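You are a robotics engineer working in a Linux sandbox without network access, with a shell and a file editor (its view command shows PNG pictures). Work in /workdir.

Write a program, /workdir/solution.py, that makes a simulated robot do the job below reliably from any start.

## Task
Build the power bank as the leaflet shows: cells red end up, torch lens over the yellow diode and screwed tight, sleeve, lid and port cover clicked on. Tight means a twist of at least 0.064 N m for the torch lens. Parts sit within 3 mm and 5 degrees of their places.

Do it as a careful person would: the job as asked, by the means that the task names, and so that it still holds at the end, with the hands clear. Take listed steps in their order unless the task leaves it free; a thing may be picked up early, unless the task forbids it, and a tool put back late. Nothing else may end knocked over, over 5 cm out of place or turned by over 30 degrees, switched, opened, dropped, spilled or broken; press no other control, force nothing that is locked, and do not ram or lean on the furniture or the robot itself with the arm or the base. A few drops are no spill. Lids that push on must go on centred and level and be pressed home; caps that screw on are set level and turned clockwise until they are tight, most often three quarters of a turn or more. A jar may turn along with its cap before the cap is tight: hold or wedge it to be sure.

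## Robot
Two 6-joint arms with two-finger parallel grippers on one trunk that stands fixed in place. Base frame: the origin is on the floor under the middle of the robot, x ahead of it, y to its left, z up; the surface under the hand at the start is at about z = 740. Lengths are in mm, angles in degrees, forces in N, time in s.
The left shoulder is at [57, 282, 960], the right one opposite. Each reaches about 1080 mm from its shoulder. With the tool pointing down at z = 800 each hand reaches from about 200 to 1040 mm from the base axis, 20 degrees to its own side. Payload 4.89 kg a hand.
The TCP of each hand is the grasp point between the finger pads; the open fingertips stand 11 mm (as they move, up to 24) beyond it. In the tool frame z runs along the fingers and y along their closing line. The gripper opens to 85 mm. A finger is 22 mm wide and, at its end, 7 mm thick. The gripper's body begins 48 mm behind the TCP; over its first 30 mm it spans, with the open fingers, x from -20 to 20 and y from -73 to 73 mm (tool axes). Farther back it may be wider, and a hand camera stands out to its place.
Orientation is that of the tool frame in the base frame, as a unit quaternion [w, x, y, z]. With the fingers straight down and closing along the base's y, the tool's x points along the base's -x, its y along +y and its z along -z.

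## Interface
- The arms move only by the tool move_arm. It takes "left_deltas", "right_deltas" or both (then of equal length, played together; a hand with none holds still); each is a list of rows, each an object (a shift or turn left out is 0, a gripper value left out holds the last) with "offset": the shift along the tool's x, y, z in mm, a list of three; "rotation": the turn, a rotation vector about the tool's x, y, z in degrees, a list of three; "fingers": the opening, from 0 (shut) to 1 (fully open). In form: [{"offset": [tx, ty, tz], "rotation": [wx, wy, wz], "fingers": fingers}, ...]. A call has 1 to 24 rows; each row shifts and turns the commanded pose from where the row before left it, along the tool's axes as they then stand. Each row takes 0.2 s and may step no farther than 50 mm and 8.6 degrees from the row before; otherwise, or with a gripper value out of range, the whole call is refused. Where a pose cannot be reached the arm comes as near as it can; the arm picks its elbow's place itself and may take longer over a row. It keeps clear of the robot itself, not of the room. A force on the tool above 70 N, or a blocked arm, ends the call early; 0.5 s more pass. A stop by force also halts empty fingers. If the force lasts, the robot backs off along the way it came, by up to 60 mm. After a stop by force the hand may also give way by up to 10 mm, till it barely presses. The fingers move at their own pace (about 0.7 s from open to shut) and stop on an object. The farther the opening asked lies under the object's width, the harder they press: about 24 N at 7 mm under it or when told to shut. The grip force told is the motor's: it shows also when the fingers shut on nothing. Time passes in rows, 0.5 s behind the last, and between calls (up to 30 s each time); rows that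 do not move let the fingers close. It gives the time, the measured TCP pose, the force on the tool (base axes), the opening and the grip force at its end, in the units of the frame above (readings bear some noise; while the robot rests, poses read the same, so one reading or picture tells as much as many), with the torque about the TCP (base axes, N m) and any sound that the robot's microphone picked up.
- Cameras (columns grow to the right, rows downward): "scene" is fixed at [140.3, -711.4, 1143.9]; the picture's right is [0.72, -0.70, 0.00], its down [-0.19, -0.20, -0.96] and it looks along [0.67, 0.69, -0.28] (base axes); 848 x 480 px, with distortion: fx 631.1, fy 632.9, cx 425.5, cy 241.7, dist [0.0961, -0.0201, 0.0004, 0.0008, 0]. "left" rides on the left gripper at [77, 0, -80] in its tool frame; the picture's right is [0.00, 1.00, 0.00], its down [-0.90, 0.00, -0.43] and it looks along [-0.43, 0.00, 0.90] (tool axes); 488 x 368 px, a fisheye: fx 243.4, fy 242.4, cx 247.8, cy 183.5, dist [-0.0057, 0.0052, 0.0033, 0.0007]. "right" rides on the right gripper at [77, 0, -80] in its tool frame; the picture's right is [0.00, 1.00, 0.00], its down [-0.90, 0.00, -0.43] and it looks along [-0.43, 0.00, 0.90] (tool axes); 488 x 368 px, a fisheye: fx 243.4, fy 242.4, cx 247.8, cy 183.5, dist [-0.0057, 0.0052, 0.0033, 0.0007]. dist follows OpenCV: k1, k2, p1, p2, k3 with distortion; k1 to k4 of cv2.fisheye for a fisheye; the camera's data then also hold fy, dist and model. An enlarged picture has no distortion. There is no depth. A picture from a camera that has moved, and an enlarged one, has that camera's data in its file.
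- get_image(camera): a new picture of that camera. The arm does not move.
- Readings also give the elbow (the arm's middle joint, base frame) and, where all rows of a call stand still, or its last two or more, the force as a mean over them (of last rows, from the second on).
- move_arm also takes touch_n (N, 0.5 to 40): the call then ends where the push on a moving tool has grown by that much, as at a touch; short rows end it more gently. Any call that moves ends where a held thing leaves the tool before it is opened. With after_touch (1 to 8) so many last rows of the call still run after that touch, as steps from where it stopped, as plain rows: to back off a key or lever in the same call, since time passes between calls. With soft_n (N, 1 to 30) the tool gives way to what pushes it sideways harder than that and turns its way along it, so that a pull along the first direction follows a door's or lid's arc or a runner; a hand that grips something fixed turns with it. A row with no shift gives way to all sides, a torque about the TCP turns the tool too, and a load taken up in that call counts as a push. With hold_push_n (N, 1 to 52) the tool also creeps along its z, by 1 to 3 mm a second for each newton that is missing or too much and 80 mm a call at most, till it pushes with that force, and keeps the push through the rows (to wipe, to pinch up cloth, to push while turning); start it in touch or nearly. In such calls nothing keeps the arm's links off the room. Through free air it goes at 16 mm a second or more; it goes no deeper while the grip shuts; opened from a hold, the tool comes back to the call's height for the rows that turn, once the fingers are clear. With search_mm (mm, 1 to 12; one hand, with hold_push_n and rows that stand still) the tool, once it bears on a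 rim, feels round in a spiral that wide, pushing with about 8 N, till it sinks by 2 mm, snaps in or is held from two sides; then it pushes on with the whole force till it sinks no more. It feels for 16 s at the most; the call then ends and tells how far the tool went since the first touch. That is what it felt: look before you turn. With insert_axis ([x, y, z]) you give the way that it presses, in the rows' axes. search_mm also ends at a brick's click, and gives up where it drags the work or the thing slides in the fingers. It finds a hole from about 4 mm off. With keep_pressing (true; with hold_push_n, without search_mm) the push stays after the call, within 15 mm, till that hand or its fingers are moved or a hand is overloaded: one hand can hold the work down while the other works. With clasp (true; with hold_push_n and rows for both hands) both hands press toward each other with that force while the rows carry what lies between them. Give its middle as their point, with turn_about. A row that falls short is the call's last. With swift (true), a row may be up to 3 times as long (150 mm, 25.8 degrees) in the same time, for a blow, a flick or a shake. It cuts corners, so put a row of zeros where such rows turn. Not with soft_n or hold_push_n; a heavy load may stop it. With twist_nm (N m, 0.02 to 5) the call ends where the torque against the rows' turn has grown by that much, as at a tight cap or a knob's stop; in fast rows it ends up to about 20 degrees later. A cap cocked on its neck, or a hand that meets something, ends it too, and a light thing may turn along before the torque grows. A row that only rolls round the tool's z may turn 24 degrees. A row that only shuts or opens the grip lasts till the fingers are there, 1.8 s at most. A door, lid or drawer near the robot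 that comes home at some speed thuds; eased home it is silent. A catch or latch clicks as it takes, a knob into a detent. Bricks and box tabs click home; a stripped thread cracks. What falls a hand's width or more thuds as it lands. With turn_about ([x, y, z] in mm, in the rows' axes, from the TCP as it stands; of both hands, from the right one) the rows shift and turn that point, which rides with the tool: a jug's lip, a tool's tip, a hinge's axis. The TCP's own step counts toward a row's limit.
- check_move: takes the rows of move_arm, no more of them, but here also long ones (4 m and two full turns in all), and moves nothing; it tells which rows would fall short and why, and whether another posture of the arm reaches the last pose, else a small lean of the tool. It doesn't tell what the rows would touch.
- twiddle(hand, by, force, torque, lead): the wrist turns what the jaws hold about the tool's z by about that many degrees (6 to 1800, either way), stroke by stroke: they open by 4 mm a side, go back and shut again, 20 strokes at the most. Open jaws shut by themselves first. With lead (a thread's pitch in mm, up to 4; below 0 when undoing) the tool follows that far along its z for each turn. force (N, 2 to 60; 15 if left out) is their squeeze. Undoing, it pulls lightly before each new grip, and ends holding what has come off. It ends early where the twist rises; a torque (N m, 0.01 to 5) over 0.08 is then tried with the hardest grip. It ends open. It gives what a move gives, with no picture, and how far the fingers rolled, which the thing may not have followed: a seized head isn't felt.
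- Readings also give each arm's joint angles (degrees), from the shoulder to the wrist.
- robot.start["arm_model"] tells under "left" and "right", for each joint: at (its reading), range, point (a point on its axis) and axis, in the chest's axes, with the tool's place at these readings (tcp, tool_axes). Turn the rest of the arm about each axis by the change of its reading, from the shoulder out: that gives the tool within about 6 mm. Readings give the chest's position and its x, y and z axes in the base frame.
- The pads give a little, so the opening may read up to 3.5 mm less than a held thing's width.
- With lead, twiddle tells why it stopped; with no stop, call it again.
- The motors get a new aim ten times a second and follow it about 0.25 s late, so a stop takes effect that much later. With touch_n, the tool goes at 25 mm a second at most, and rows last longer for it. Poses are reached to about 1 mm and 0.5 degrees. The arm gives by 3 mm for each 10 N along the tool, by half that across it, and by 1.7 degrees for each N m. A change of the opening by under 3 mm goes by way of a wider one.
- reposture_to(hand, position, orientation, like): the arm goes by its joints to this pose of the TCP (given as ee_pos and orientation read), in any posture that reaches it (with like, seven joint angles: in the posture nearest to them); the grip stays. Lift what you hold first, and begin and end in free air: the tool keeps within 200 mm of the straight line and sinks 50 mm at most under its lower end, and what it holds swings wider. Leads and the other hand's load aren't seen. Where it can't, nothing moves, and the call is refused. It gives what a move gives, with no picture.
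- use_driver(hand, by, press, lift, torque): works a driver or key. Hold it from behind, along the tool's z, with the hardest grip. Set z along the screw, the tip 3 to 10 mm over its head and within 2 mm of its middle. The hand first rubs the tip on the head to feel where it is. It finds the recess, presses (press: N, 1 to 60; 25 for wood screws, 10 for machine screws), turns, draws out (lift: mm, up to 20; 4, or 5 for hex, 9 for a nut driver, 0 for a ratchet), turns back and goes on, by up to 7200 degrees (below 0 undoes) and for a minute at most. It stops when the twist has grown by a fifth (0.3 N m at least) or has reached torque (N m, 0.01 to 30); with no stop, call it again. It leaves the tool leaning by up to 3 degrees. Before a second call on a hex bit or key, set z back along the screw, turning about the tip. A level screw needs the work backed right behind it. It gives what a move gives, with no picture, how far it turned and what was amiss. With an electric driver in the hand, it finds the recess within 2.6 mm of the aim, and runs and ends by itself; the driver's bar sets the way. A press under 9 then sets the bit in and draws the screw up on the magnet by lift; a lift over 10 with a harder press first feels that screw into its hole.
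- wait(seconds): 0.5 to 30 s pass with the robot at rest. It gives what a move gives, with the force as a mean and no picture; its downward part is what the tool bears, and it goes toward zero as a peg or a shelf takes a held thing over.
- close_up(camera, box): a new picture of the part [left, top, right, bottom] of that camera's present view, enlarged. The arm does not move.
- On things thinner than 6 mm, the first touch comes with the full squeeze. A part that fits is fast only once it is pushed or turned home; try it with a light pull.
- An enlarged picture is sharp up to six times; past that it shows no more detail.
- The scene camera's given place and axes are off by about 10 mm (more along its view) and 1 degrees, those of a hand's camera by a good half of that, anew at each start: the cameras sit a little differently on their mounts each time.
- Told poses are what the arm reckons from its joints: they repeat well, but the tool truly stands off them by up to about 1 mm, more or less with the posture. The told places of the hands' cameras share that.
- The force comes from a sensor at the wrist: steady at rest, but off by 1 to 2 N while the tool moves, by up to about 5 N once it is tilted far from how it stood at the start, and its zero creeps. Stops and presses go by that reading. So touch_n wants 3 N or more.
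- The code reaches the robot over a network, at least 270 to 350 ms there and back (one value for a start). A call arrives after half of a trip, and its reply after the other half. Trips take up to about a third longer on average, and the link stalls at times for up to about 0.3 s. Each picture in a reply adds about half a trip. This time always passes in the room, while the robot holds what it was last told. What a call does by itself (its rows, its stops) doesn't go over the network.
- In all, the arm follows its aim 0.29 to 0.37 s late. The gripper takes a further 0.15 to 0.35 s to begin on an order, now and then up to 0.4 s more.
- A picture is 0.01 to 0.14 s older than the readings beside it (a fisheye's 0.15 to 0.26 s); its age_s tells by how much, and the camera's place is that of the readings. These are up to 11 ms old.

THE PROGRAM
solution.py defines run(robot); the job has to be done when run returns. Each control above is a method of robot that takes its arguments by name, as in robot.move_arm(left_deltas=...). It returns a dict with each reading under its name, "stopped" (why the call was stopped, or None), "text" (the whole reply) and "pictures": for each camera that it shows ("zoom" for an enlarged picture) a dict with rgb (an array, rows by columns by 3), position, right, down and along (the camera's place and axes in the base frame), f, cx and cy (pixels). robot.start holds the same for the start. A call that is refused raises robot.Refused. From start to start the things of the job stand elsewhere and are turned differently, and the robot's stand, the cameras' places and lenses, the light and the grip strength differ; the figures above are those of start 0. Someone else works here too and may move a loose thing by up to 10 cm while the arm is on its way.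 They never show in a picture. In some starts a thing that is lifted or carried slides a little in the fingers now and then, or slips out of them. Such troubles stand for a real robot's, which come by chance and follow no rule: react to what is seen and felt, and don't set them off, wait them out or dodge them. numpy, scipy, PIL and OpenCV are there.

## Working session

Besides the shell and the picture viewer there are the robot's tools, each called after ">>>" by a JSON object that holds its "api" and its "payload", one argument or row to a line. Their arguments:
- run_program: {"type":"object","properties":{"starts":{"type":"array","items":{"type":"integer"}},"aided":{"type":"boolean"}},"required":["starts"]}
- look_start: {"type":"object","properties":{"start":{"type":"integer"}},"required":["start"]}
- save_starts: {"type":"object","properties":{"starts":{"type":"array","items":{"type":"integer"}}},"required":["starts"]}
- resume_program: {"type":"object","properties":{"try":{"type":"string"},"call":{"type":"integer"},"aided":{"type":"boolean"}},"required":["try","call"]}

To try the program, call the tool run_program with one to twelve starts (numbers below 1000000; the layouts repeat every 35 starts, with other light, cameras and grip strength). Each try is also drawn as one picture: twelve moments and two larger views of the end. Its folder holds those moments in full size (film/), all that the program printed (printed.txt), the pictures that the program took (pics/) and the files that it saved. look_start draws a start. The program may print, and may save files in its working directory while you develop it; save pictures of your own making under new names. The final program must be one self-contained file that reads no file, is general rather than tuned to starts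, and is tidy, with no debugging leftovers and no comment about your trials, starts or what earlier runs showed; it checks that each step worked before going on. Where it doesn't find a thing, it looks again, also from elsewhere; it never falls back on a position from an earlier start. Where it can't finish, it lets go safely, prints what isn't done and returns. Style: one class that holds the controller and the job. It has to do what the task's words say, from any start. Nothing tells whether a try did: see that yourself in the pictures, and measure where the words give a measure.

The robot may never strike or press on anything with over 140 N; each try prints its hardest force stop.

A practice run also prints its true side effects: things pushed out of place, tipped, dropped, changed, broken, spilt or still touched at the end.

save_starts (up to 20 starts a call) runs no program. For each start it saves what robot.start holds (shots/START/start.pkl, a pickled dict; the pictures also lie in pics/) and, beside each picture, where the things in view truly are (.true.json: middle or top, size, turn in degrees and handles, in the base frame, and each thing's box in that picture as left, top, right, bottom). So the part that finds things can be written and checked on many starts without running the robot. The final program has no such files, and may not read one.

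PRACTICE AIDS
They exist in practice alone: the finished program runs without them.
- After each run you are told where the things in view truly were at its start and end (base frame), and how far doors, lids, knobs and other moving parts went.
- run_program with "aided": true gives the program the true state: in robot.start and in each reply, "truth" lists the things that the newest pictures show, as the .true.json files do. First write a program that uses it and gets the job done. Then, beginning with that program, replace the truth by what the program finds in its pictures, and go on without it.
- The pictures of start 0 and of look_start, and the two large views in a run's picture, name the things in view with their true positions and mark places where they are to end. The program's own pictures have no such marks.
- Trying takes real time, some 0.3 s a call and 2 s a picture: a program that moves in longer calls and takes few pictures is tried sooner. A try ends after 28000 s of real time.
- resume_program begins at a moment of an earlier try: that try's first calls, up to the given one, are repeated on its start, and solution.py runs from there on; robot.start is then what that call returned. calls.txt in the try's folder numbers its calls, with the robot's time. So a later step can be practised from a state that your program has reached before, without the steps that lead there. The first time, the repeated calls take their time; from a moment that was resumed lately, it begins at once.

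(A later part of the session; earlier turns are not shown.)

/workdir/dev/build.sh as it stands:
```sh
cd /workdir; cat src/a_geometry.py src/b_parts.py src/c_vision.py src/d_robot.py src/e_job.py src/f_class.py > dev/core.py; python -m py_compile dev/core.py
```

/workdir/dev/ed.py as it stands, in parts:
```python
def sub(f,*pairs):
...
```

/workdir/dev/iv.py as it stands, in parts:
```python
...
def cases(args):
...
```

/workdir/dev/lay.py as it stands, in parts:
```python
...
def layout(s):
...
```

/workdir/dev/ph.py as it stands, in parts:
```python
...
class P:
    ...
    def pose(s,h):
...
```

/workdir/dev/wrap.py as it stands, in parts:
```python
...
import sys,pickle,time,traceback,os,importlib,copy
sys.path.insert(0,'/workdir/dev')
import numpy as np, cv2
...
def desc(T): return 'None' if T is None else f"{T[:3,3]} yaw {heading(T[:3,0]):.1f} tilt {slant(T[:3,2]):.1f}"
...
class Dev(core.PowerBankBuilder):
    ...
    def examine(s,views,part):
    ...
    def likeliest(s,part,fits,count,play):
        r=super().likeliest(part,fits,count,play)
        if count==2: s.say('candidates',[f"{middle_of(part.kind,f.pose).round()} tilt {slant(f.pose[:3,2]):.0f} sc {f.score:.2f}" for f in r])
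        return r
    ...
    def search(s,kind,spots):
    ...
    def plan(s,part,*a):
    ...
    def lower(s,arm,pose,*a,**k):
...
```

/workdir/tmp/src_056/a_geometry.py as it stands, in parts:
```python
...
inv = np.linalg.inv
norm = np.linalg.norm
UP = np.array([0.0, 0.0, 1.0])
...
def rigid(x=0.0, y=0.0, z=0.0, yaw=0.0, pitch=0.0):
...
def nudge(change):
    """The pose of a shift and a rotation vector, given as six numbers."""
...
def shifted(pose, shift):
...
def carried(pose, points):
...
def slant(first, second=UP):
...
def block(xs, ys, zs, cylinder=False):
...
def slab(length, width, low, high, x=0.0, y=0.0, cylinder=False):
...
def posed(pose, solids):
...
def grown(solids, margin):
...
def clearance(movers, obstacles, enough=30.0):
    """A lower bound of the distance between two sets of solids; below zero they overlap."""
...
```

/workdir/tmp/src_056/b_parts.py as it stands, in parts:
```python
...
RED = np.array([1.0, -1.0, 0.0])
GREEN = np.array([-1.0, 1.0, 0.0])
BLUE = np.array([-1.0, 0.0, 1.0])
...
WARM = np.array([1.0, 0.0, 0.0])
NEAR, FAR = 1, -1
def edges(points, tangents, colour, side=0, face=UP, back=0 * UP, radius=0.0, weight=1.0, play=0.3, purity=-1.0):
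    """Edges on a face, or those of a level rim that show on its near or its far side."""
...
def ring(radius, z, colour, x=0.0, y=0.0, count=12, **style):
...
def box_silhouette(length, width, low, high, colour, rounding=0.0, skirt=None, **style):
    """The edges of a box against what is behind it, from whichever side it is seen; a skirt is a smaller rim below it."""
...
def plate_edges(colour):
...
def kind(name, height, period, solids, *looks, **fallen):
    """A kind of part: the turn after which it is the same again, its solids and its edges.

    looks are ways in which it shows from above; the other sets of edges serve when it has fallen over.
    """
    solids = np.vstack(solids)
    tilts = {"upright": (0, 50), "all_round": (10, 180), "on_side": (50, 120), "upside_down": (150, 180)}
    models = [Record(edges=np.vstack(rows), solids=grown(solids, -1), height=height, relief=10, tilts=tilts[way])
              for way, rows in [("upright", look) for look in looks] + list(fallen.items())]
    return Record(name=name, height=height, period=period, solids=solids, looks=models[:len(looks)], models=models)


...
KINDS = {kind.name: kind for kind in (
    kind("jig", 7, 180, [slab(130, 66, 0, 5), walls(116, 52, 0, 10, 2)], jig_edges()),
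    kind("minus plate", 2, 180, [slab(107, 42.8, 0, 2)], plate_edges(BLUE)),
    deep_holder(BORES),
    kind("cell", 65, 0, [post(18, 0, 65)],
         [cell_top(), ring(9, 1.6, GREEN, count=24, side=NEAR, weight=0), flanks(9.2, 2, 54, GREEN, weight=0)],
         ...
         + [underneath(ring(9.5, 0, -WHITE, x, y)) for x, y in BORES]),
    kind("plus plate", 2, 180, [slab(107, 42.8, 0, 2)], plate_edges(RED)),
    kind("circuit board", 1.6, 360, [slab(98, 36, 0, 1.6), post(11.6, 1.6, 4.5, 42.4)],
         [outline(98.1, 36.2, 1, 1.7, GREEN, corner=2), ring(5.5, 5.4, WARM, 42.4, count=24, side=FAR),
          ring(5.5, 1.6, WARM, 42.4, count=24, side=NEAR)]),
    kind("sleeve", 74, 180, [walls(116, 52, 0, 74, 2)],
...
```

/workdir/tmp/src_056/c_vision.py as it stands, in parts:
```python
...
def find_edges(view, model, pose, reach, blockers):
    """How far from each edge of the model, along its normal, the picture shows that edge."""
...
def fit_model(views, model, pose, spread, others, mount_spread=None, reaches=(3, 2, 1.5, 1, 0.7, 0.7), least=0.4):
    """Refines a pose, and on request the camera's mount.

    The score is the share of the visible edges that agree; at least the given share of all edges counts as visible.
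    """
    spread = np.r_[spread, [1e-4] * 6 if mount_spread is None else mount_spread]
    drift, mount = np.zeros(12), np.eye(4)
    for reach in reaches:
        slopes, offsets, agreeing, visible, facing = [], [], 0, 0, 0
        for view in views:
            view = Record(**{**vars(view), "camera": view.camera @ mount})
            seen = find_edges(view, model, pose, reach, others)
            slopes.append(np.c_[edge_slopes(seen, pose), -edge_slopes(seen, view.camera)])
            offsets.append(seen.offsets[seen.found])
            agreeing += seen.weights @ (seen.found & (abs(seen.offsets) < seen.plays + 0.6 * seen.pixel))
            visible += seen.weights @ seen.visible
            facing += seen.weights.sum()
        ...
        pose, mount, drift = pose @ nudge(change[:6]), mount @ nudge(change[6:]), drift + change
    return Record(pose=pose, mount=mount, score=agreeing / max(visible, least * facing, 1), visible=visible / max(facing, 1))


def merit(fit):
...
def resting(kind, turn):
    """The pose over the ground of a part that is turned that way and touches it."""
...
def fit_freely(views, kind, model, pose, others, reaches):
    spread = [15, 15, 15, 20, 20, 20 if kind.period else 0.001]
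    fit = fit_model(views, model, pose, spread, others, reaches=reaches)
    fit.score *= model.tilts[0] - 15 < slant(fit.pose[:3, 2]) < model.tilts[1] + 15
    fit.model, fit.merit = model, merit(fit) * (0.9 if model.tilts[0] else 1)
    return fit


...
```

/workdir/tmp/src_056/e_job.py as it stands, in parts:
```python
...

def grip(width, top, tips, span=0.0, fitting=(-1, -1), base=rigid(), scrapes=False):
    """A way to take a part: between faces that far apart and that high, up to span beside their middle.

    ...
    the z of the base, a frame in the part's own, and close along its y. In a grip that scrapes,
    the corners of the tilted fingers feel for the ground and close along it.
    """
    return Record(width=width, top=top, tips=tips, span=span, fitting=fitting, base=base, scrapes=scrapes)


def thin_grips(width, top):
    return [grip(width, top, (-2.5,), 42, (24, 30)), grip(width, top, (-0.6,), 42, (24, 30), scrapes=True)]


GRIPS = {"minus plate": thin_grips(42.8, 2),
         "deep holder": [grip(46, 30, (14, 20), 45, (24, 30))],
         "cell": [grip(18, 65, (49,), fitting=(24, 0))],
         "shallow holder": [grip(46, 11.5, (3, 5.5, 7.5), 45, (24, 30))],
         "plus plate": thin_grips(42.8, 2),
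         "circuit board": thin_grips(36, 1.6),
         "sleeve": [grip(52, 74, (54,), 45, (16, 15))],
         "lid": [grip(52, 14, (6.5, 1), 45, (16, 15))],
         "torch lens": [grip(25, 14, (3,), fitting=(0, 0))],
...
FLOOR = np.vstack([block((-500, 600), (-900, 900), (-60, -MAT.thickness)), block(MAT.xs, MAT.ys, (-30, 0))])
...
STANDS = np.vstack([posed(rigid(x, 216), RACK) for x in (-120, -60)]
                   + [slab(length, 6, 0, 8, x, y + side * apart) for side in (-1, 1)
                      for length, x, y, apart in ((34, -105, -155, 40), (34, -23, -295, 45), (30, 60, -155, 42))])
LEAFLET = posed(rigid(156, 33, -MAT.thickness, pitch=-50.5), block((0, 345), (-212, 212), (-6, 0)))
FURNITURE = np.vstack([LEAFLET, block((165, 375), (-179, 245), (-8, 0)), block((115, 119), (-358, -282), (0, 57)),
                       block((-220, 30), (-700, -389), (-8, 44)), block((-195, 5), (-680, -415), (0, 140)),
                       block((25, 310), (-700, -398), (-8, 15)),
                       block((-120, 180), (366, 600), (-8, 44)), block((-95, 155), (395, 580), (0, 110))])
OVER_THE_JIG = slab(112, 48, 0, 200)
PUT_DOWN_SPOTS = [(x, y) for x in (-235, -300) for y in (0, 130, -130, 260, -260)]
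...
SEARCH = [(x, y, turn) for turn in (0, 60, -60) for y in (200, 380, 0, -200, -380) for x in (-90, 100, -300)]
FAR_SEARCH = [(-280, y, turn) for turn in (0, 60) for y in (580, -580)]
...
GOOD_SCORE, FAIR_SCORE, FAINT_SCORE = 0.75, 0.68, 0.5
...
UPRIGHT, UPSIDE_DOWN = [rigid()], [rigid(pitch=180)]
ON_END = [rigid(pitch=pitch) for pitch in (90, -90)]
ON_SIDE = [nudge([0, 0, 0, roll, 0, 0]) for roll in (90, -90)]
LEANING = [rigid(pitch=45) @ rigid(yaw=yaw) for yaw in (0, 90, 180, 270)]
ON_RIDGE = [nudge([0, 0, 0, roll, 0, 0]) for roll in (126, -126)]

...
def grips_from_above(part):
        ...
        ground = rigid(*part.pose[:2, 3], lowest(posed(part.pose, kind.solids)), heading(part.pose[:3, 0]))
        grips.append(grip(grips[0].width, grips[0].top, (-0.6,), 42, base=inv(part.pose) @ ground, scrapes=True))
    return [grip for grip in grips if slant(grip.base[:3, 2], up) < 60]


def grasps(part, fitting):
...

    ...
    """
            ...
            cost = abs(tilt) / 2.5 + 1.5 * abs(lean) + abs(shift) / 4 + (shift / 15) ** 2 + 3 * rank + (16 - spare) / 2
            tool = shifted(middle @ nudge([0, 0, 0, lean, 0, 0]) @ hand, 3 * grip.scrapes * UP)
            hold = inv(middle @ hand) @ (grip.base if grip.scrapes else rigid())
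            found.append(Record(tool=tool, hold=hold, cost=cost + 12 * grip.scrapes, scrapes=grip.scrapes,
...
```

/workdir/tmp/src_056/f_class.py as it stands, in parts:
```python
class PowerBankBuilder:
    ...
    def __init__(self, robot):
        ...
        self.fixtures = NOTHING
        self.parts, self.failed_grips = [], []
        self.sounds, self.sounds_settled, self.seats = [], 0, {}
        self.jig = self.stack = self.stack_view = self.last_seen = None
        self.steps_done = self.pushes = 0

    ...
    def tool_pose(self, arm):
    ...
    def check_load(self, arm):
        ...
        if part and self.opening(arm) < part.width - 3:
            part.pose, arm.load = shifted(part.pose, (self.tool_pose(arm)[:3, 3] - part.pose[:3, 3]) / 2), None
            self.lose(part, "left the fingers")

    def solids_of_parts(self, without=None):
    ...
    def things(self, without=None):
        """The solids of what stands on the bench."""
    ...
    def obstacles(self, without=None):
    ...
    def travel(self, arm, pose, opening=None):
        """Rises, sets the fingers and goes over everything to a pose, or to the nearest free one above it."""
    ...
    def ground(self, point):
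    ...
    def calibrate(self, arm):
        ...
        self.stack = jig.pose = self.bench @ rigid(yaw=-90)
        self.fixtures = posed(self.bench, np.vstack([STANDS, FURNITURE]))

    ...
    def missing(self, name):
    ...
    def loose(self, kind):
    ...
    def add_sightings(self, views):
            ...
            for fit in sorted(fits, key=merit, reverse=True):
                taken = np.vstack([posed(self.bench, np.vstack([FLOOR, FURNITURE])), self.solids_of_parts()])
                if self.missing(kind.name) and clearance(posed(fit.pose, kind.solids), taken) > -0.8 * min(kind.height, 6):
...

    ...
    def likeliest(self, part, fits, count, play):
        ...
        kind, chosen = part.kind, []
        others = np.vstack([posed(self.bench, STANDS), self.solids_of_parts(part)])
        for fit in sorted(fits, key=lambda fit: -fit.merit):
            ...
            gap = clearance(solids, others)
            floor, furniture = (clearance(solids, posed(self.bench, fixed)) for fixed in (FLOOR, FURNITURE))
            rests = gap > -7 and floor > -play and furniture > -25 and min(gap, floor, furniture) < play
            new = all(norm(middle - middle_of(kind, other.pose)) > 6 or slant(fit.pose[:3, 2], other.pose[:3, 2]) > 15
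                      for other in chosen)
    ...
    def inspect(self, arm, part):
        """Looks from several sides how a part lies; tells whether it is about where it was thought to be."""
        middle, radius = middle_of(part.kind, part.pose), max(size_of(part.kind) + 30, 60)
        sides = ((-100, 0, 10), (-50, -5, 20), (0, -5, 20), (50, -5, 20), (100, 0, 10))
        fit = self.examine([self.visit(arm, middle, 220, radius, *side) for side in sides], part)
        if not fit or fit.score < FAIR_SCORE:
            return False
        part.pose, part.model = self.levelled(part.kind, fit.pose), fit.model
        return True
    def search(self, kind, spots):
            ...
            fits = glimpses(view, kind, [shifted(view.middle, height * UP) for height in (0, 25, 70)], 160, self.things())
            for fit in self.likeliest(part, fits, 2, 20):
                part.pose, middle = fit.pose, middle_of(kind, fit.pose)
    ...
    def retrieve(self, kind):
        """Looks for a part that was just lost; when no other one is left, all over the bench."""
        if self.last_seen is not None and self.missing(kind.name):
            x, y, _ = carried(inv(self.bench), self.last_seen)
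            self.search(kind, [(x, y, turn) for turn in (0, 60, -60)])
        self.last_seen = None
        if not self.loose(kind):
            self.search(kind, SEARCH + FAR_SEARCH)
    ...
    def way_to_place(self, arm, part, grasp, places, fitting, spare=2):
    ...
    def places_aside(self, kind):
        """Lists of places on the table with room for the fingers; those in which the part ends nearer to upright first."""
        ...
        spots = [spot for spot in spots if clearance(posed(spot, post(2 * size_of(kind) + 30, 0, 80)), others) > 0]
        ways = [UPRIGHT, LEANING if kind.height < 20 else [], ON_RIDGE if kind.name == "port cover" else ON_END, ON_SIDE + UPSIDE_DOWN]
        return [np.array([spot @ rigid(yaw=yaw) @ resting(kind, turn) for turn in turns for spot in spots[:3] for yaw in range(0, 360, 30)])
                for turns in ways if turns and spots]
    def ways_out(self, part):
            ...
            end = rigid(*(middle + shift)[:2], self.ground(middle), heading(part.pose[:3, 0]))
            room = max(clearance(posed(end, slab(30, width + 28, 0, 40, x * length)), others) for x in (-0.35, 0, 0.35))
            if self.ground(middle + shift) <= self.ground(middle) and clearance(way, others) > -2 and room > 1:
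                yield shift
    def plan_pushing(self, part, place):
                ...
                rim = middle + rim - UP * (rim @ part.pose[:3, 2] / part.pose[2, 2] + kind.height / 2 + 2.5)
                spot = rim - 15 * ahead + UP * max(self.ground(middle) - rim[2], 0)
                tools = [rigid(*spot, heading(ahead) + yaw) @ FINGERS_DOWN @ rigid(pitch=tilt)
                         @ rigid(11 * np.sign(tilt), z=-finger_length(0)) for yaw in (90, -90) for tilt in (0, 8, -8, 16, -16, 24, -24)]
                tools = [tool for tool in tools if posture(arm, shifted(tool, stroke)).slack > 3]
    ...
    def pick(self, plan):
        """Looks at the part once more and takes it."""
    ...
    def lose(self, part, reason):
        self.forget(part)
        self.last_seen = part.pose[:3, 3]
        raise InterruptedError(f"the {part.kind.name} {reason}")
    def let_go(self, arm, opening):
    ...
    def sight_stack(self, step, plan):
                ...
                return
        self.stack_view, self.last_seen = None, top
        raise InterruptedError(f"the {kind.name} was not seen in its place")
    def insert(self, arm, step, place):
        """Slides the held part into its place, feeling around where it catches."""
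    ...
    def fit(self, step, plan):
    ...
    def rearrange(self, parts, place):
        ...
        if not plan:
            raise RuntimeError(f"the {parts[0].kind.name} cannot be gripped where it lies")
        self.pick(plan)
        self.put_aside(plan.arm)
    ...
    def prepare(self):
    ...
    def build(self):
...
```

```bash
cd /workdir; cat > tmp/e1.py <<'E'
import sys; sys.path.insert(0,'/workdir/dev')
from ed import *
sub('e_job.py',
'''FURNITURE = np.vstack([LEAFLET, block((165, 375), (-179, 245), (-8, 0)), block((115, 119), (-358, -282), (0, 57)),
                       block((-220, 30), (-700, -389), (-8, 44)), block((-195, 5), (-680, -415), (0, 140)),
                       block((25, 310), (-700, -398), (-8, 15)),
                       block((-120, 180), (366, 600), (-8, 44)), block((-95, 155), (395, 580), (0, 110))])
''','''SIGNS = np.vstack([LEAFLET, block((165, 375), (-179, 245), (-8, 0)), block((115, 119), (-358, -282), (0, 57))])
AROUND_TRAYS = np.vstack([block((-220, 30), (-700, -389), (-8, 44)), block((-195, 5), (-680, -415), (0, 140)),
                          block((25, 310), (-700, -398), (-8, 15)),
                          block((-120, 180), (366, 600), (-8, 44)), block((-95, 155), (395, 580), (0, 110))])
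''',
'''def grip(width, top, tips, span=0.0, fitting=(-1, -1), base=rigid(), scrapes=False):''',
'''def grip(width, top, tips, span=0.0, fitting=(-1, -1), base=rigid(), scrapes=False, settles=rigid()):''',
'''    the corners of the tilted fingers feel for the ground and close along it.
    """
    return Record(width=width, top=top, tips=tips, span=span, fitting=fitting, base=base, scrapes=scrapes)
''','''    the corners of the tilted fingers feel for the ground and close along it. settles is how they move the part.
    """
    return Record(width=width, top=top, tips=tips, span=span, fitting=fitting, base=base, scrapes=scrapes, settles=settles)
''',
'''def thin_grips(width, top):
    return [grip(width, top, (-2.5,), 42, (24, 30)), grip(width, top, (-0.6,), 42, (24, 30), scrapes=True)]
''','''def thin_grips(width, top, depth):
    sides = (((24, 30), rigid()), ((-1, -1), rigid(z=top, pitch=180)))
    return [grip(width, top, (tip,), 42, fitting, base, scrapes)
            for fitting, base in sides for tip, scrapes in ((-depth, False), (-0.6, True))]
''',
'"minus plate": thin_grips(42.8, 2)','"minus plate": thin_grips(42.8, 2, 3.2)',
'"plus plate": thin_grips(42.8, 2)','"plus plate": thin_grips(42.8, 2, 3.7)',
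'thin_grips(36, 1.6)','thin_grips(36, 1.6, 2.6)',
'(3, 5.5, 7.5), 45','(3, 5.5, 7.5, 8.8), 45',
'(6.5, 1), 45','(6.5, 1, 9), 45',
'''ON_RIDGE = [''','''TOPPLING = [rigid(pitch=80) @ rigid(yaw=yaw) for yaw in (0, 180)] + [nudge([0, 0, 0, roll, 0, 0]) for roll in (80, -80)]
ON_RIDGE = [''',
'''        grips.append(grip(grips[0].width, grips[0].top, (-0.6,), 42, base=inv(part.pose) @ ground, scrapes=True))
''','''        base, side = inv(part.pose) @ ground, grips[0 if up[2] > 0 else 2]
        grips.append(grip(side.width, side.top, (-0.6,), 42, base=base, scrapes=True, settles=base @ inv(side.base)))
''',
'''hold = inv(middle @ hand) @ (grip.base if grip.scrapes else rigid())''','''hold = inv(middle @ hand) @ grip.settles''',
)
sub('b_parts.py',
'''    looks are ways in which it shows from above; the other sets of edges serve when it has fallen over.
''','''    looks are ways in which it shows from above; the other sets of edges serve when it has fallen over.
    They hold within a range of tilts, and a fit counts the less the plainer they are.
''',
'''    tilts = {"upright": (0, 50), "all_round": (10, 180), "on_side": (50, 120), "upside_down": (150, 180)}
    models = [Record(edges=np.vstack(rows), solids=grown(solids, -1), height=height, relief=10, tilts=tilts[way])
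''','''    ways = {"upright": (0, 50, 1.0), "all_round": (10, 180, 0.9), "on_side": (50, 120, 0.9),
            "upside_down": (150, 180, 0.9), "overturned": (50, 180, 0.8)}
    models = [Record(edges=np.vstack(rows), solids=grown(solids, -1), height=height, relief=10,
                     tilts=ways[way][:2], credit=ways[way][2])
''',
'plate_edges(BLUE)),','plate_edges(BLUE),\n         overturned=[box_silhouette(107, 42.8, 0, 2, BLUE, 2)]),',
'plate_edges(RED)),','plate_edges(RED),\n         overturned=[box_silhouette(107, 42.8, 0, 2, RED, 2)]),',
'''ring(5.5, 1.6, WARM, 42.4, count=24, side=NEAR)]),''','''ring(5.5, 1.6, WARM, 42.4, count=24, side=NEAR)],
         overturned=[box_silhouette(98, 36, 0, 1.6, GREEN)]),''',
)
sub('c_vision.py','merit(fit) * (0.9 if model.tilts[0] else 1)','merit(fit) * model.credit')
sub('f_class.py',
'np.vstack([STANDS, FURNITURE]))','np.vstack([STANDS, SIGNS, AROUND_TRAYS]))',
'np.vstack([FLOOR, FURNITURE]))','np.vstack([FLOOR, SIGNS, AROUND_TRAYS]))',
'others = np.vstack([posed(self.bench, STANDS), self.solids_of_parts(part)])','others = np.vstack([posed(self.bench, np.vstack([STANDS, SIGNS])), self.solids_of_parts(part)])',
'''            floor, furniture = (clearance(solids, posed(self.bench, fixed)) for fixed in (FLOOR, FURNITURE))
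            rests = gap > -7 and floor > -play and furniture > -25 and min(gap, floor, furniture) < play
''','''            floor, trays = (clearance(solids, posed(self.bench, fixed)) for fixed in (FLOOR, AROUND_TRAYS))
            rests = gap > -7 and min(gap, floor) > -play and trays > -25 and min(gap, floor, trays) < play
''',
'''        self.parts, self.failed_grips = [], []
''','''        self.parts, self.failed_grips, self.last_seen = [], [], []
''',
'self.jig = self.stack = self.stack_view = self.last_seen = None','self.jig = self.stack = self.stack_view = None',
'''            part.pose, arm.load = shifted(part.pose, (self.tool_pose(arm)[:3, 3] - part.pose[:3, 3]) / 2), None
''','''            arm.load, self.last_seen = None, [self.tool_pose(arm)[:3, 3]]
''',
'''        if self.last_seen is not None and self.missing(kind.name):
            x, y, _ = carried(inv(self.bench), self.last_seen)
            self.search(kind, [(x, y, turn) for turn in (0, 60, -60)])
        self.last_seen = None
''','''        if self.last_seen and self.missing(kind.name):
            self.search(kind, [(x, y, turn) for turn in (0, 60, -60) for x, y, _ in carried(inv(self.bench), self.last_seen)])
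        self.last_seen = []
''',
'self.last_seen = part.pose[:3, 3]','self.last_seen.append(part.pose[:3, 3])',
'self.stack_view, self.last_seen = None, top','self.stack_view, self.last_seen = None, [top]',
'self.likeliest(part, fits, 2, 20)','self.likeliest(part, fits, 3, 20)',
'''        ways = [UPRIGHT, LEANING if kind.height < 20 else [], ON_RIDGE if kind.name == "port cover" else ON_END, ON_SIDE + UPSIDE_DOWN]
''','''        steep = TOPPLING if kind.height < 3 else ON_RIDGE if kind.name == "port cover" else ON_END
        ways = [UPRIGHT, LEANING if kind.height < 20 else [], steep, ON_SIDE + UPSIDE_DOWN]
''',
'''            room = max(clearance(posed(end, slab(30, width + 28, 0, 40, x * length)), others) for x in (-0.35, 0, 0.35))
''','''            room = max(clearance(posed(end, slab(30, width + 28, 2, 40, x * length)), self.obstacles(part)) for x in (-0.35, 0, 0.35))
''',
'''                spot = rim - 15 * ahead + UP * max(self.ground(middle) - rim[2], 0)
''','''                spot = rim - 15 * ahead
                spot[2] = max(spot[2], self.ground(middle), self.ground(spot))
''',
)
E
python tmp/e1.py && sed -i 's/if count==2: s.say/if count==3: s.say/' dev/wrap.py && sh dev/build.sh && grep -n FURNITURE dev/*.py src/*; cd dev; export OMP_NUM_THREADS=1; (python iv.py 50/73:60,103 57/63:187 57/65:142,166 > ../tmp/o1.txt 2>&1 &) ; python iv.py 57/71:99,104,121,129 57/73:186,255 draw; sleep 20; cat ../tmp/o1.txt
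```

```text
dev/gl.py:9:    b=builder(run); T=list({tuple(t['centre']):t for y in z for t in y['truth']}.values()); sol=[posed(b.bench,np.vstack([STANDS,FURNITURE])),posed(b.jig.pose,b.jig.kind.solids)]
dev/lay.py:10:    b.bench=rigid(865+off[0],-45+off[1],748); b.stack=b.bench@rigid(yaw=-90); b.fixtures=posed(b.bench,np.vstack([STANDS,FURNITURE])); b.parts=[Record(kind=KINDS['jig'],pose=b.stack,fitted=True)]
dev/sv.py:8:        b.arms=[]; b.stack=b.bench@rigid(yaw=-90); b.jig=Record(kind=KINDS['jig'],pose=b.stack,fitted=True); b.parts=[b.jig]; b.failed_grips=[]; b.fixtures=posed(b.bench,np.vstack([STANDS,FURNITURE])); return b
dev/sv.py:11:    b.jig.kind=KINDS['jig']; b.parts=[b.jig]; b.failed_grips=[]; b.fixtures=posed(b.bench,np.vstack([STANDS,FURNITURE])); return b
dev/t2.py:6:    print('stands',clearance(posed(p,k.solids),posed(b.bench,STANDS)),'furn',[round(clearance(posed(p,k.solids),posed(b.bench,f[None])),1) for f in FURNITURE])
Traceback (most recent call last):
  File "/workdir/dev/iv.py", line 28, in <module>
    for run,first,b,part,V,Z,result in cases(sys.argv[1:]):
                                       ~~~~~^^^^^^^^^^^^^^
  File "/workdir/dev/iv.py", line 21, in cases
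    run,_,sel=a.partition(':'); S=load(run); b=builder(run)
                                               ~~~~~~~^^^^^
  File "/workdir/dev/sv.py", line 11, in builder
    b.jig.kind=KINDS['jig']; b.parts=[b.jig]; b.failed_grips=[]; b.fixtures=posed(b.bench,np.vstack([STANDS,FURNITURE])); return b
                                                                                                            ^^^^^^^^^
NameError: name 'FURNITURE' is not definedTraceback (most recent call last):
  File "/workdir/dev/iv.py", line 28, in <module>
    for run,first,b,part,V,Z,result in cases(sys.argv[1:]):
                                       ~~~~~^^^^^^^^^^^^^^
  File "/workdir/dev/iv.py", line 21, in cases
    run,_,sel=a.partition(':'); S=load(run); b=builder(run)
                                               ~~~~~~~^^^^^
  File "/workdir/dev/sv.py", line 11, in builder
    b.jig.kind=KINDS['jig']; b.parts=[b.jig]; b.failed_grips=[]; b.fixtures=posed(b.bench,np.vstack([STANDS,FURNITURE])); return b
                                                                                                            ^^^^^^^^^
NameError: name 'FURNITURE' is not defined
```

```bash
cd /workdir/dev; sed -i 's/STANDS,FURNITURE/STANDS,SIGNS,AROUND_TRAYS/' gl.py lay.py sv.py; export OMP_NUM_THREADS=1; python iv.py 50/73:60,103 57/63:187 57/65:142,166 > ../tmp/o1.txt 2>&1 & python iv.py 57/71:99,104,121,129 57/73:186,255 draw; wait; cat ../tmp/o1.txt
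```

```text
57/71 99 circuit board mid [928.79 -98.46 755.45] yaw -125 tilt 176 sc 1.00 vis 0.97 (50, 180) | was [928.73 -98.44 755.05] tilt 4 17s
57/71 104 circuit board mid [939.94 -76.96 755.31] yaw -123 tilt 178 sc 1.00 vis 0.96 (50, 180) | was [939.91 -76.97 754.86] tilt 1 18s
57/71 121 circuit board mid [ 630.17 -176.09  746.8 ] yaw -150 tilt 179 sc 1.00 vis 1.00 (50, 180) | was [ 630.15 -176.08  746.48] tilt 1 14s
57/71 129 circuit board mid [630.   -44.89 746.71] yaw -150 tilt 178 sc 1.00 vis 1.00 (50, 180) | was [630.02 -44.93 746.41] tilt 1 15s
57/73 186 plus plate mid [ 855.4  -286.65  769.42] yaw 89 tilt 56 sc 0.88 vis 1.00 (0, 50) | was [ 855.4  -286.65  769.42] tilt 56 18s
57/73 255 plus plate mid [ 845.7  -307.14  766.51] yaw -91 tilt 124 sc 0.20 vis 0.98 (50, 180) | was None 21s
50/73 60 cell mid [740.62 353.28 764.62] yaw -179 tilt 110 sc 0.93 vis 0.71 (10, 180) | was None 6s
50/73 103 cell mid [740.59 353.44 764.89] yaw -79 tilt 111 sc 0.94 vis 0.71 (10, 180) | was [740.24 354.5  765.57] tilt 88 5s
57/63 187 port cover mid [1036.39   15.23  768.87] yaw -96 tilt 23 sc 0.32 vis 0.84 (10, 180) | was [1033.55   27.16  758.63] tilt 49 7s
57/65 142 torch lens mid [1014.83 -175.48  748.75] yaw -4 tilt 62 sc 0.72 vis 1.00 (50, 120) | was [1014.83 -175.48  748.75] tilt 62 9s
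57/65 166 torch lens mid [1016.7  -143.58  753.58] yaw -35 tilt 113 sc 0.58 vis 1.00 (50, 120) | was [1020.83 -174.99  748.66] tilt 62 10s
```

```bash
cd /workdir/dev; export OMP_NUM_THREADS=1; python iv.py 57/65:142 57/73:186 draw
```

```text
57/65 142 torch lens mid [1014.83 -175.48  748.75] yaw -4 tilt 62 sc 0.72 vis 1.00 (50, 120) | was [1014.83 -175.48  748.75] tilt 62 10s
57/73 186 plus plate mid [ 855.4  -286.65  769.42] yaw 89 tilt 56 sc 0.88 vis 1.00 (0, 50) | was [ 855.4  -286.65  769.42] tilt 56 15s
```

View /workdir/tmp/a.png

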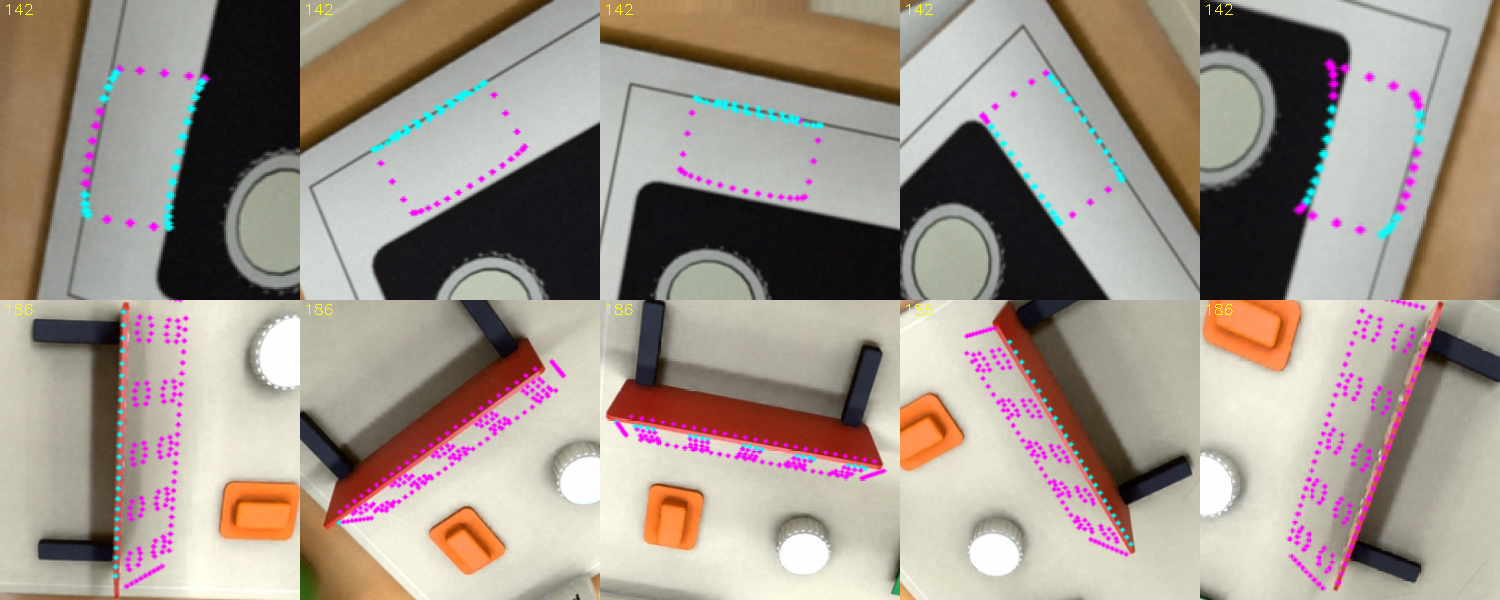

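```bash
cd /workdir/dev; export OMP_NUM_THREADS=1; cat > t3.py <<'E'
from iv import *
for run,first,b,part,V,Z,result in cases(['57/73:186']):
    k=part.kind; print(desc(part.pose),desc(result)); f=b.examine(V,part); print(desc(f.pose),f.score,f.merit,f.model.tilts,np.linalg.det(f.pose[:3,:3]))
    for v in V:
        s=find_edges(v,f.model,f.pose,1,b.things(part)); print(len(s.points),s.visible.sum(),s.found.sum(),(s.found&(abs(s.offsets)<s.plays+.6*s.pixel)).sum(),s.pixel.mean())
    print(fit_model(V,f.model,f.pose,[1]*6,b.things(part),reaches=(1,)).score)
    print(fit_model(V,f.model,part.pose,[15,15,15,20,20,20],b.things(part),reaches=(1,)).score)
E
python t3.py; grep -n "pics 186" -B16 -A14 ../runs/057_start73/log.txt | cut -c1-260 | grep -v "travel n"
```

```text
[ 839.49 -284.33  793.25] yaw -38.8 tilt 51.9 [ 854.56 -286.63  768.87] yaw 89.2 tilt 56.5
[ 854.56 -286.63  768.87] yaw 89.2 tilt 56.5 0.8811188811188811 2.6433566433566433 (0, 50) 0.9999999999999997
148 148 25 25 0.4740836771845271
148 148 15 1 0.4408435122628356
148 148 23 21 0.44033252615989965
148 148 25 25 0.43669723370001806
148 148 5 0 0.46998868809857786
0.0972972972972973
0.031081081081081083
746-501 pic#184 right inspect>visit>look
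748-503 pic#185 right inspect>visit>look
749-    INSPECT plus plate pics 181 from [ 921.14 -220.05  789.51] -> False [ 951.06 -196.54  752.71] yaw 91.8 tilt 7.5 sc 0.11 vis 0.96 (0, 50) False | mid [ 921.1 -220.1  789.5] true [844.0, -290.0, 769.0] -91.0 90 4s
752-506 pic#186 right inspect>visit>look
754-508 pic#187 right inspect>visit>look
756-510 pic#188 right inspect>visit>look
758-512 pic#189 right inspect>visit>look
760-514 pic#190 right inspect>visit>look
761:    INSPECT plus plate pics 186 from [ 840.28 -284.35  793.87] -> True [ 854.56 -286.63  768.87] yaw 89.2 tilt 56.5 sc 0.88 vis 1.00 (0, 50) [ 854.56 -286.63  768.87] yaw 89.2 tilt 56.5 | mid [ 855.4 -286.6  769.4] true [844.0, -290.0, 769.0] -91.0 90 7s
762-    SEARCH END missing 0
763-    attempt at call 514
764-    plan fit plus plate [ 854.56 -286.63  768.87] yaw 89.2 tilt 56.5 0.1s None
765-    plan aside0 plus plate [ 854.56 -286.63  768.87] yaw 89.2 tilt 56.5 0.4s None
766-    plan aside45 plus plate [ 854.56 -286.63  768.87] yaw 89.2 tilt 56.5 0.4s None
767-    plan aside90 plus plate [ 854.56 -286.63  768.87] yaw 89.2 tilt 56.5 0.3s right cost 34.6 grasp [15.51 18.56  1.  ] tilt 90 open 18.000000000000004 rolls 72 50
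769-516 pic#191 right pick>glance>look
770-    glance False moved [0. 0. 0.] [0. 0. 0.] sc 0.18 | mid [ 855.4 -286.6  769.4] true [844.0, -290.0, 769.0] -91.0 90
773-519 pic#192 right inspect>visit>look
775-521 pic#193 right inspect>visit>look
```

```bash
cd /workdir; cat > tmp/e2.py <<'E'
import sys; sys.path.insert(0,'/workdir/dev')
from ed import *
sub('c_vision.py',
'''    return Record(pose=pose, mount=mount, score=agreeing / max(visible, least * facing, 1), visible=visible / max(facing, 1))
''','''    return Record(pose=pose, mount=mount, score=agreeing / max(visible, least * facing, 1), visible=visible / max(facing, 1),
                  facing=facing / len(views) / model.edges[:, 16].sum())
''',
'''    fit.score *= model.tilts[0] - 15 < slant(fit.pose[:3, 2]) < model.tilts[1] + 15
''','''    from_behind = not model.tilts[0] and fit.facing < 0.3
    fit.score *= not from_behind and model.tilts[0] - 15 < slant(fit.pose[:3, 2]) < model.tilts[1] + 15
''')
sub('f_class.py',
'''        """Looks from several sides how a part lies; tells whether it is about where it was thought to be."""
''','''        """Looks from several sides how a part lies; tells whether it is about where it was thought to be.

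        Where the hand has come away empty before, it takes a better likeness to believe it.
        """
''',
'''        if not fit or fit.score < FAIR_SCORE:
            return False
        part.pose, part.model''','''        doubt = 0.03 * sum(norm(failed[:2, 3] - middle[:2]) < 30 for failed in self.failed_grips)
        if not fit or fit.score < FAIR_SCORE + doubt:
            return False
        part.pose, part.model''',
'''            raise RuntimeError(f"the {parts[0].kind.name} cannot be gripped where it lies")
''','''            self.failed_grips.append(parts[0].pose)
            self.lose(parts[0], "cannot be gripped where it lies")
''')
E
python tmp/e2.py; sh dev/build.sh; cd dev; export OMP_NUM_THREADS=1; python iv.py 57/73:186; cat > mode_drops3.py <<'E'
import re as _re
N=int(_re.search(r'start(\d+)',os.getcwd()).group(1))
P={'other':[],'cell':[.5,.1]}
def sab(part):
    key=b.steps_done; n=done.get(key,0); p=P.get(part.kind.name,P['other'])
    hit=spy.rng.random()<(p[n] if n<len(p) else 0); done[key]=n+1 if hit else n if spy.rng.random()<.4 else 9
    return hit
done={}; spy.sabotage=sab
co=Dev.carry_out
def carry_out(s,step):
    if s.steps_done==12: raise RuntimeError('TEST END')
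    co(s,step)
Dev.carry_out=carry_out
core.SEARCH[:]=core.SEARCH[:15]; core.FAR_SEARCH[:]=[]
b.build()
E
cat lay.py
```

```text
57/73 186 plus plate mid [ 846.49 -290.05  768.29] yaw 88 tilt 50 sc 0.25 vis 1.00 (50, 180) | was [ 855.4  -286.65  769.42] tilt 56 16s
"""planner on all layouts from truth"""
from sv import *
import json
def layout(s):
    T={}
    for c in ['scene','left','right']:
        for t in json.load(open(f'/workdir/shots/{s}/pics/000_{c}.true.json'))['things']: T[(t['name'],tuple(t['centre']))]=t
    off=np.array([k[1] for k in T if k[0]=='minus plate'][0][:2])-[760,-200]
    b=PowerBankBuilder(Record(start=pickle.load(open(f'/workdir/shots/{s}/start.pkl','rb'))))
    b.bench=rigid(865+off[0],-45+off[1],748); b.stack=b.bench@rigid(yaw=-90); b.fixtures=posed(b.bench,np.vstack([STANDS,SIGNS,AROUND_TRAYS])); b.parts=[Record(kind=KINDS['jig'],pose=b.stack,fitted=True)]
    for name in GRIPS:
        k=KINDS[name]; m=[t for t in T.values() if NAMES.get(name,name) in t['name']]
        for t in m:
            z={'minus plate':756,'plus plate':756,'circuit board':756}.get(name,t['centre'][2]-(10 if name=='shallow holder' else k.height/2))
            b.parts.append(Record(kind=k,pose=rigid(*t['centre'][:2],z+(2 if t['tilt']>2 else 0),t['yaw']),fitted=False))
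        if not m:
            p={'lid':(915,100,-90),'torch lens':(925,-300,0),'port cover':(925,-365,0)}.get(name)
            if p: b.parts.append(Record(kind=k,pose=rigid(p[0]+off[0],p[1]+off[1],748,p[2]),fitted=False))
    return b
if __name__=='__main__':
    for s in map(int,sys.argv[1:]):
        print('==',s); dry(layout(s))
```

```bash
cd /workdir/dev; export OMP_NUM_THREADS=1; ls ../shots | head -40 | tr '\n' ' '; cat > t4.py <<'E'
from lay import *
rng=np.random.default_rng(1)
b=layout(3)
for name in ('minus plate','circuit board'):
    k=KINDS[name]; part=b.loose(k)[0]; n=0
    while n<8:
        x,y=rng.uniform(-260,60),rng.uniform(-300,100); turn=(UPSIDE_DOWN+UPSIDE_DOWN+UPSIDE_DOWN+ON_SIDE)[n%4]
        p=b.bench@rigid(x,y,0,rng.uniform(0,360)); p[2,3]=b.ground(p[:3,3]); part.pose=p@resting(k,turn)
        if clearance(posed(part.pose,k.solids),b.obstacles(part))<-0.1: continue
        n+=1; t=time.time(); res=None
        for places in b.places_aside(k):
            pl=b.plan(part,places,False)
            if pl: res=f"{pl.arm.name} cost {pl.cost:.0f} scr {pl.grasp.scrapes} pick tilt {slant(-pl.pick[:3,2]):.0f} place tilt {slant(-pl.place[:3,2]):.0f} part tilt {slant((pl.place@pl.grasp.hold)[:3,2]):.0f} shift {carried(inv(part.pose),pl.pick[:3,3])}"; break
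        print(name,round(x),round(y),f'tilt {slant(part.pose[:3,2]):.0f}',res,f'{time.time()-t:.0f}s',flush=True)
E
python t4.py
```

```text
0 1 10 11 12 13 14 15 16 17 18 19 2 20 21 22 23 24 25 26 27 28 29 3 30 31 32 33 34 4 5 6 7 8 9 minus plate -251 1 tilt 180 None 4s
minus plate -154 15 tilt 180 None 5s
minus plate -213 28 tilt 180 None 5s
minus plate -199 -267 tilt 90 right cost 17 scr False pick tilt 0 place tilt 10 part tilt 80 shift [ 0.   17.13  1.  ] 1s
minus plate -258 -195 tilt 180 None 4s
minus plate -151 -83 tilt 180 None 5s
minus plate -125 -34 tilt 180 left cost 73 scr True pick tilt 32 place tilt 32 part tilt 180 shift [-53.75  -0.   -19.04] 5s
minus plate -72 36 tilt 90 left cost 19 scr False pick tilt 0 place tilt 10 part tilt 80 shift [-0.   17.13  1.  ] 1s
circuit board 9 -144 tilt 180 right cost 31 scr False pick tilt 0 place tilt 0 part tilt 180 shift [  0.  -0. -19.] 2s
circuit board -196 95 tilt 180 left cost 52 scr False pick tilt 48 place tilt 52 part tilt 80 shift [-17.24   0.   -19.5 ] 1s
circuit board -145 -43 tilt 180 right cost 49 scr False pick tilt 48 place tilt 52 part tilt 80 shift [-17.24   0.   -19.5 ] 1s
circuit board -138 -98 tilt 90 right cost 19 scr False pick tilt 0 place tilt 10 part tilt 80 shift [ 0.   17.13  0.8 ] 1s
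circuit board -21 -123 tilt 180 right cost 52 scr False pick tilt 48 place tilt 52 part tilt 80 shift [ 17.24   0.   -19.5 ] 1s
circuit board -144 4 tilt 180 left cost 29 scr False pick tilt 0 place tilt 0 part tilt 180 shift [  0.   0. -19.] 3s
circuit board -117 -151 tilt 180 right cost 34 scr False pick tilt 0 place tilt 0 part tilt 180 shift [  0.  -0. -19.] 2s
circuit board -219 -211 tilt 90 right cost 16 scr False pick tilt 0 place tilt 10 part tilt 80 shift [ 0.   17.13  0.8 ] 1s
```

```bash
cd /workdir; cat > tmp/e3.py <<'E'
import sys; sys.path.insert(0,'/workdir/dev')
from ed import *
sub('e_job.py','3 * grip.scrapes * UP)','3 * grip.scrapes * grip.base[:3, 2])')
E
python tmp/e3.py; sh dev/build.sh; cd dev; export OMP_NUM_THREADS=1; python t4.py; cat > t5.py <<'E'
from lay import *
b=layout(3)
for name in ('minus plate','circuit board'):
    k=KINDS[name]; part=b.loose(k)[0]
    for (x,y),yaw in itertools.product(PUT_DOWN_SPOTS[:3],range(0,180,30)):
        p=b.bench@rigid(x,y,-8,yaw); part.pose=p@resting(k,UPSIDE_DOWN[0])
        if clearance(posed(part.pose,k.solids),b.obstacles(part))<-0.1: continue
        pl=b.plan(part,b.places_aside(k)[2],False)
        print(name,x,y,yaw,pl and f'{pl.arm.name} {pl.cost:.0f} {slant(-pl.pick[:3,2]):.0f} {slant(-pl.place[:3,2]):.0f}',end=' | ')
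E
python t5.py
```

```text
minus plate -251 1 tilt 180 left cost 53 scr True pick tilt 48 place tilt 52 part tilt 80 shift [ 16.48  -0.   -23.42] 1s
minus plate -154 15 tilt 180 right cost 55 scr True pick tilt 48 place tilt 52 part tilt 80 shift [ 16.48   0.   -23.42] 1s
minus plate -213 28 tilt 180 left cost 53 scr True pick tilt 48 place tilt 52 part tilt 80 shift [-16.48   0.   -23.42] 1s
minus plate -199 -267 tilt 90 right cost 17 scr False pick tilt 0 place tilt 10 part tilt 80 shift [ 0.   17.13  1.  ] 1s
minus plate -258 -195 tilt 180 right cost 71 scr True pick tilt 48 place tilt 52 part tilt 80 shift [-11.52  -0.   -23.42] 1s
minus plate -151 -83 tilt 180 left cost 55 scr True pick tilt 48 place tilt 52 part tilt 80 shift [-16.48   0.   -23.42] 1s
minus plate -125 -34 tilt 180 left cost 41 scr True pick tilt 16 place tilt 16 part tilt 180 shift [ -6.11  -0.   -24.75] 5s
minus plate -72 36 tilt 90 left cost 19 scr False pick tilt 0 place tilt 10 part tilt 80 shift [-0.   17.13  1.  ] 1s
circuit board 9 -144 tilt 180 right cost 31 scr False pick tilt 0 place tilt 0 part tilt 180 shift [  0.  -0. -19.] 2s
circuit board -196 95 tilt 180 left cost 51 scr True pick tilt 48 place tilt 52 part tilt 80 shift [-17.24   0.   -24.5 ] 1s
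circuit board -145 -43 tilt 180 right cost 49 scr False pick tilt 48 place tilt 52 part tilt 80 shift [-17.24   0.   -19.5 ] 1s
circuit board -138 -98 tilt 90 right cost 19 scr False pick tilt 0 place tilt 10 part tilt 80 shift [ 0.   17.13  0.8 ] 1s
circuit board -21 -123 tilt 180 right cost 52 scr False pick tilt 48 place tilt 52 part tilt 80 shift [ 17.24   0.   -19.5 ] 1s
circuit board -144 4 tilt 180 left cost 29 scr False pick tilt 0 place tilt 0 part tilt 180 shift [  0.   0. -19.] 3s
circuit board -117 -151 tilt 180 right cost 34 scr False pick tilt 0 place tilt 0 part tilt 180 shift [  0.  -0. -19.] 2s
circuit board -219 -211 tilt 90 right cost 16 scr False pick tilt 0 place tilt 10 part tilt 80 shift [ 0.   17.13  0.8 ] 1s
minus plate -235 0 0 left 53 48 52 | minus plate -235 0 30 left 54 48 52 | minus plate -235 0 60 left 54 48 52 | minus plate -235 0 90 left 53 48 52 | minus plate -235 0 120 left 54 48 52 | minus plate -235 0 150 right 56 48 52 | minus plate -235 130 0 None | minus plate -235 130 30 left 66 48 52 | minus plate -235 130 60 left 53 48 52 | minus plate -235 130 90 left 53 48 52 | minus plate -235 130 120 left 53 48 52 | minus plate -235 130 150 right 59 48 52 | circuit board -235 0 0 left 48 48 52 | circuit board -235 0 30 left 49 48 52 | circuit board -235 0 60 left 48 48 52 | circuit board -235 0 90 left 48 48 52 | circuit board -235 0 120 left 49 48 52 | circuit board -235 0 150 right 51 48 52 | circuit board -235 130 0 None | circuit board -235 130 30 left 70 48 52 | circuit board -235 130 60 left 48 48 52 | circuit board -235 130 90 left 48 48 52 | circuit board -235 130 120 left 48 48 52 | circuit board -235 130 150 right 52 48 52 | 
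```

```bash
cd /workdir/dev; cat > mode.py <<'E'
import re as _re
N=int(_re.search(r'start(\d+)',os.getcwd()).group(1))
core.SEARCH[:]=core.SEARCH[:15]; core.FAR_SEARCH[:]=[]
if N>=110:
    b.prepare()
    names=[('minus plate','circuit board'),('plus plate','circuit board'),('minus plate','plus plate')][N%3]
    for name in names:
        k=KINDS[name]; part=b.loose(k)[0]
        turns=[rigid(pitch=100)@rigid(yaw=y) for y in (0,180)]
        keep=core.UPRIGHT[:]; core.UPRIGHT[:]=turns
        places=b.places_aside(k)[0]; core.UPRIGHT[:]=keep
        plan=b.plan(part,places,False)
        if not plan: print('no plan to overturn',name); continue
        try:
            b.pick(plan); arm=plan.arm; tool=b.way_to_place(arm,part,part,places,False)[1]
            b.travel(arm,tool); b.lower(arm,shifted(tool,10*UP)); b.lower(arm,shifted(tool,-8*UP),1.5,3,near=30); b.let_go(arm,part.width+14)
            b.lose(part,'(test) overturned')
        except InterruptedError as e: print(e)
        b.retrieve(k); print(name,'now',desc(b.loose(k)[0].pose))
    b.build()
else:
    exec(open('/workdir/dev/mode_drops3.py').read())
E
cp ../src/ -r ../tmp/src_058; cat ../solution.py
```

```text
import sys; sys.path.insert(0,'/workdir/dev')
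import wrap
def run(robot):
    wrap.main(robot)
```

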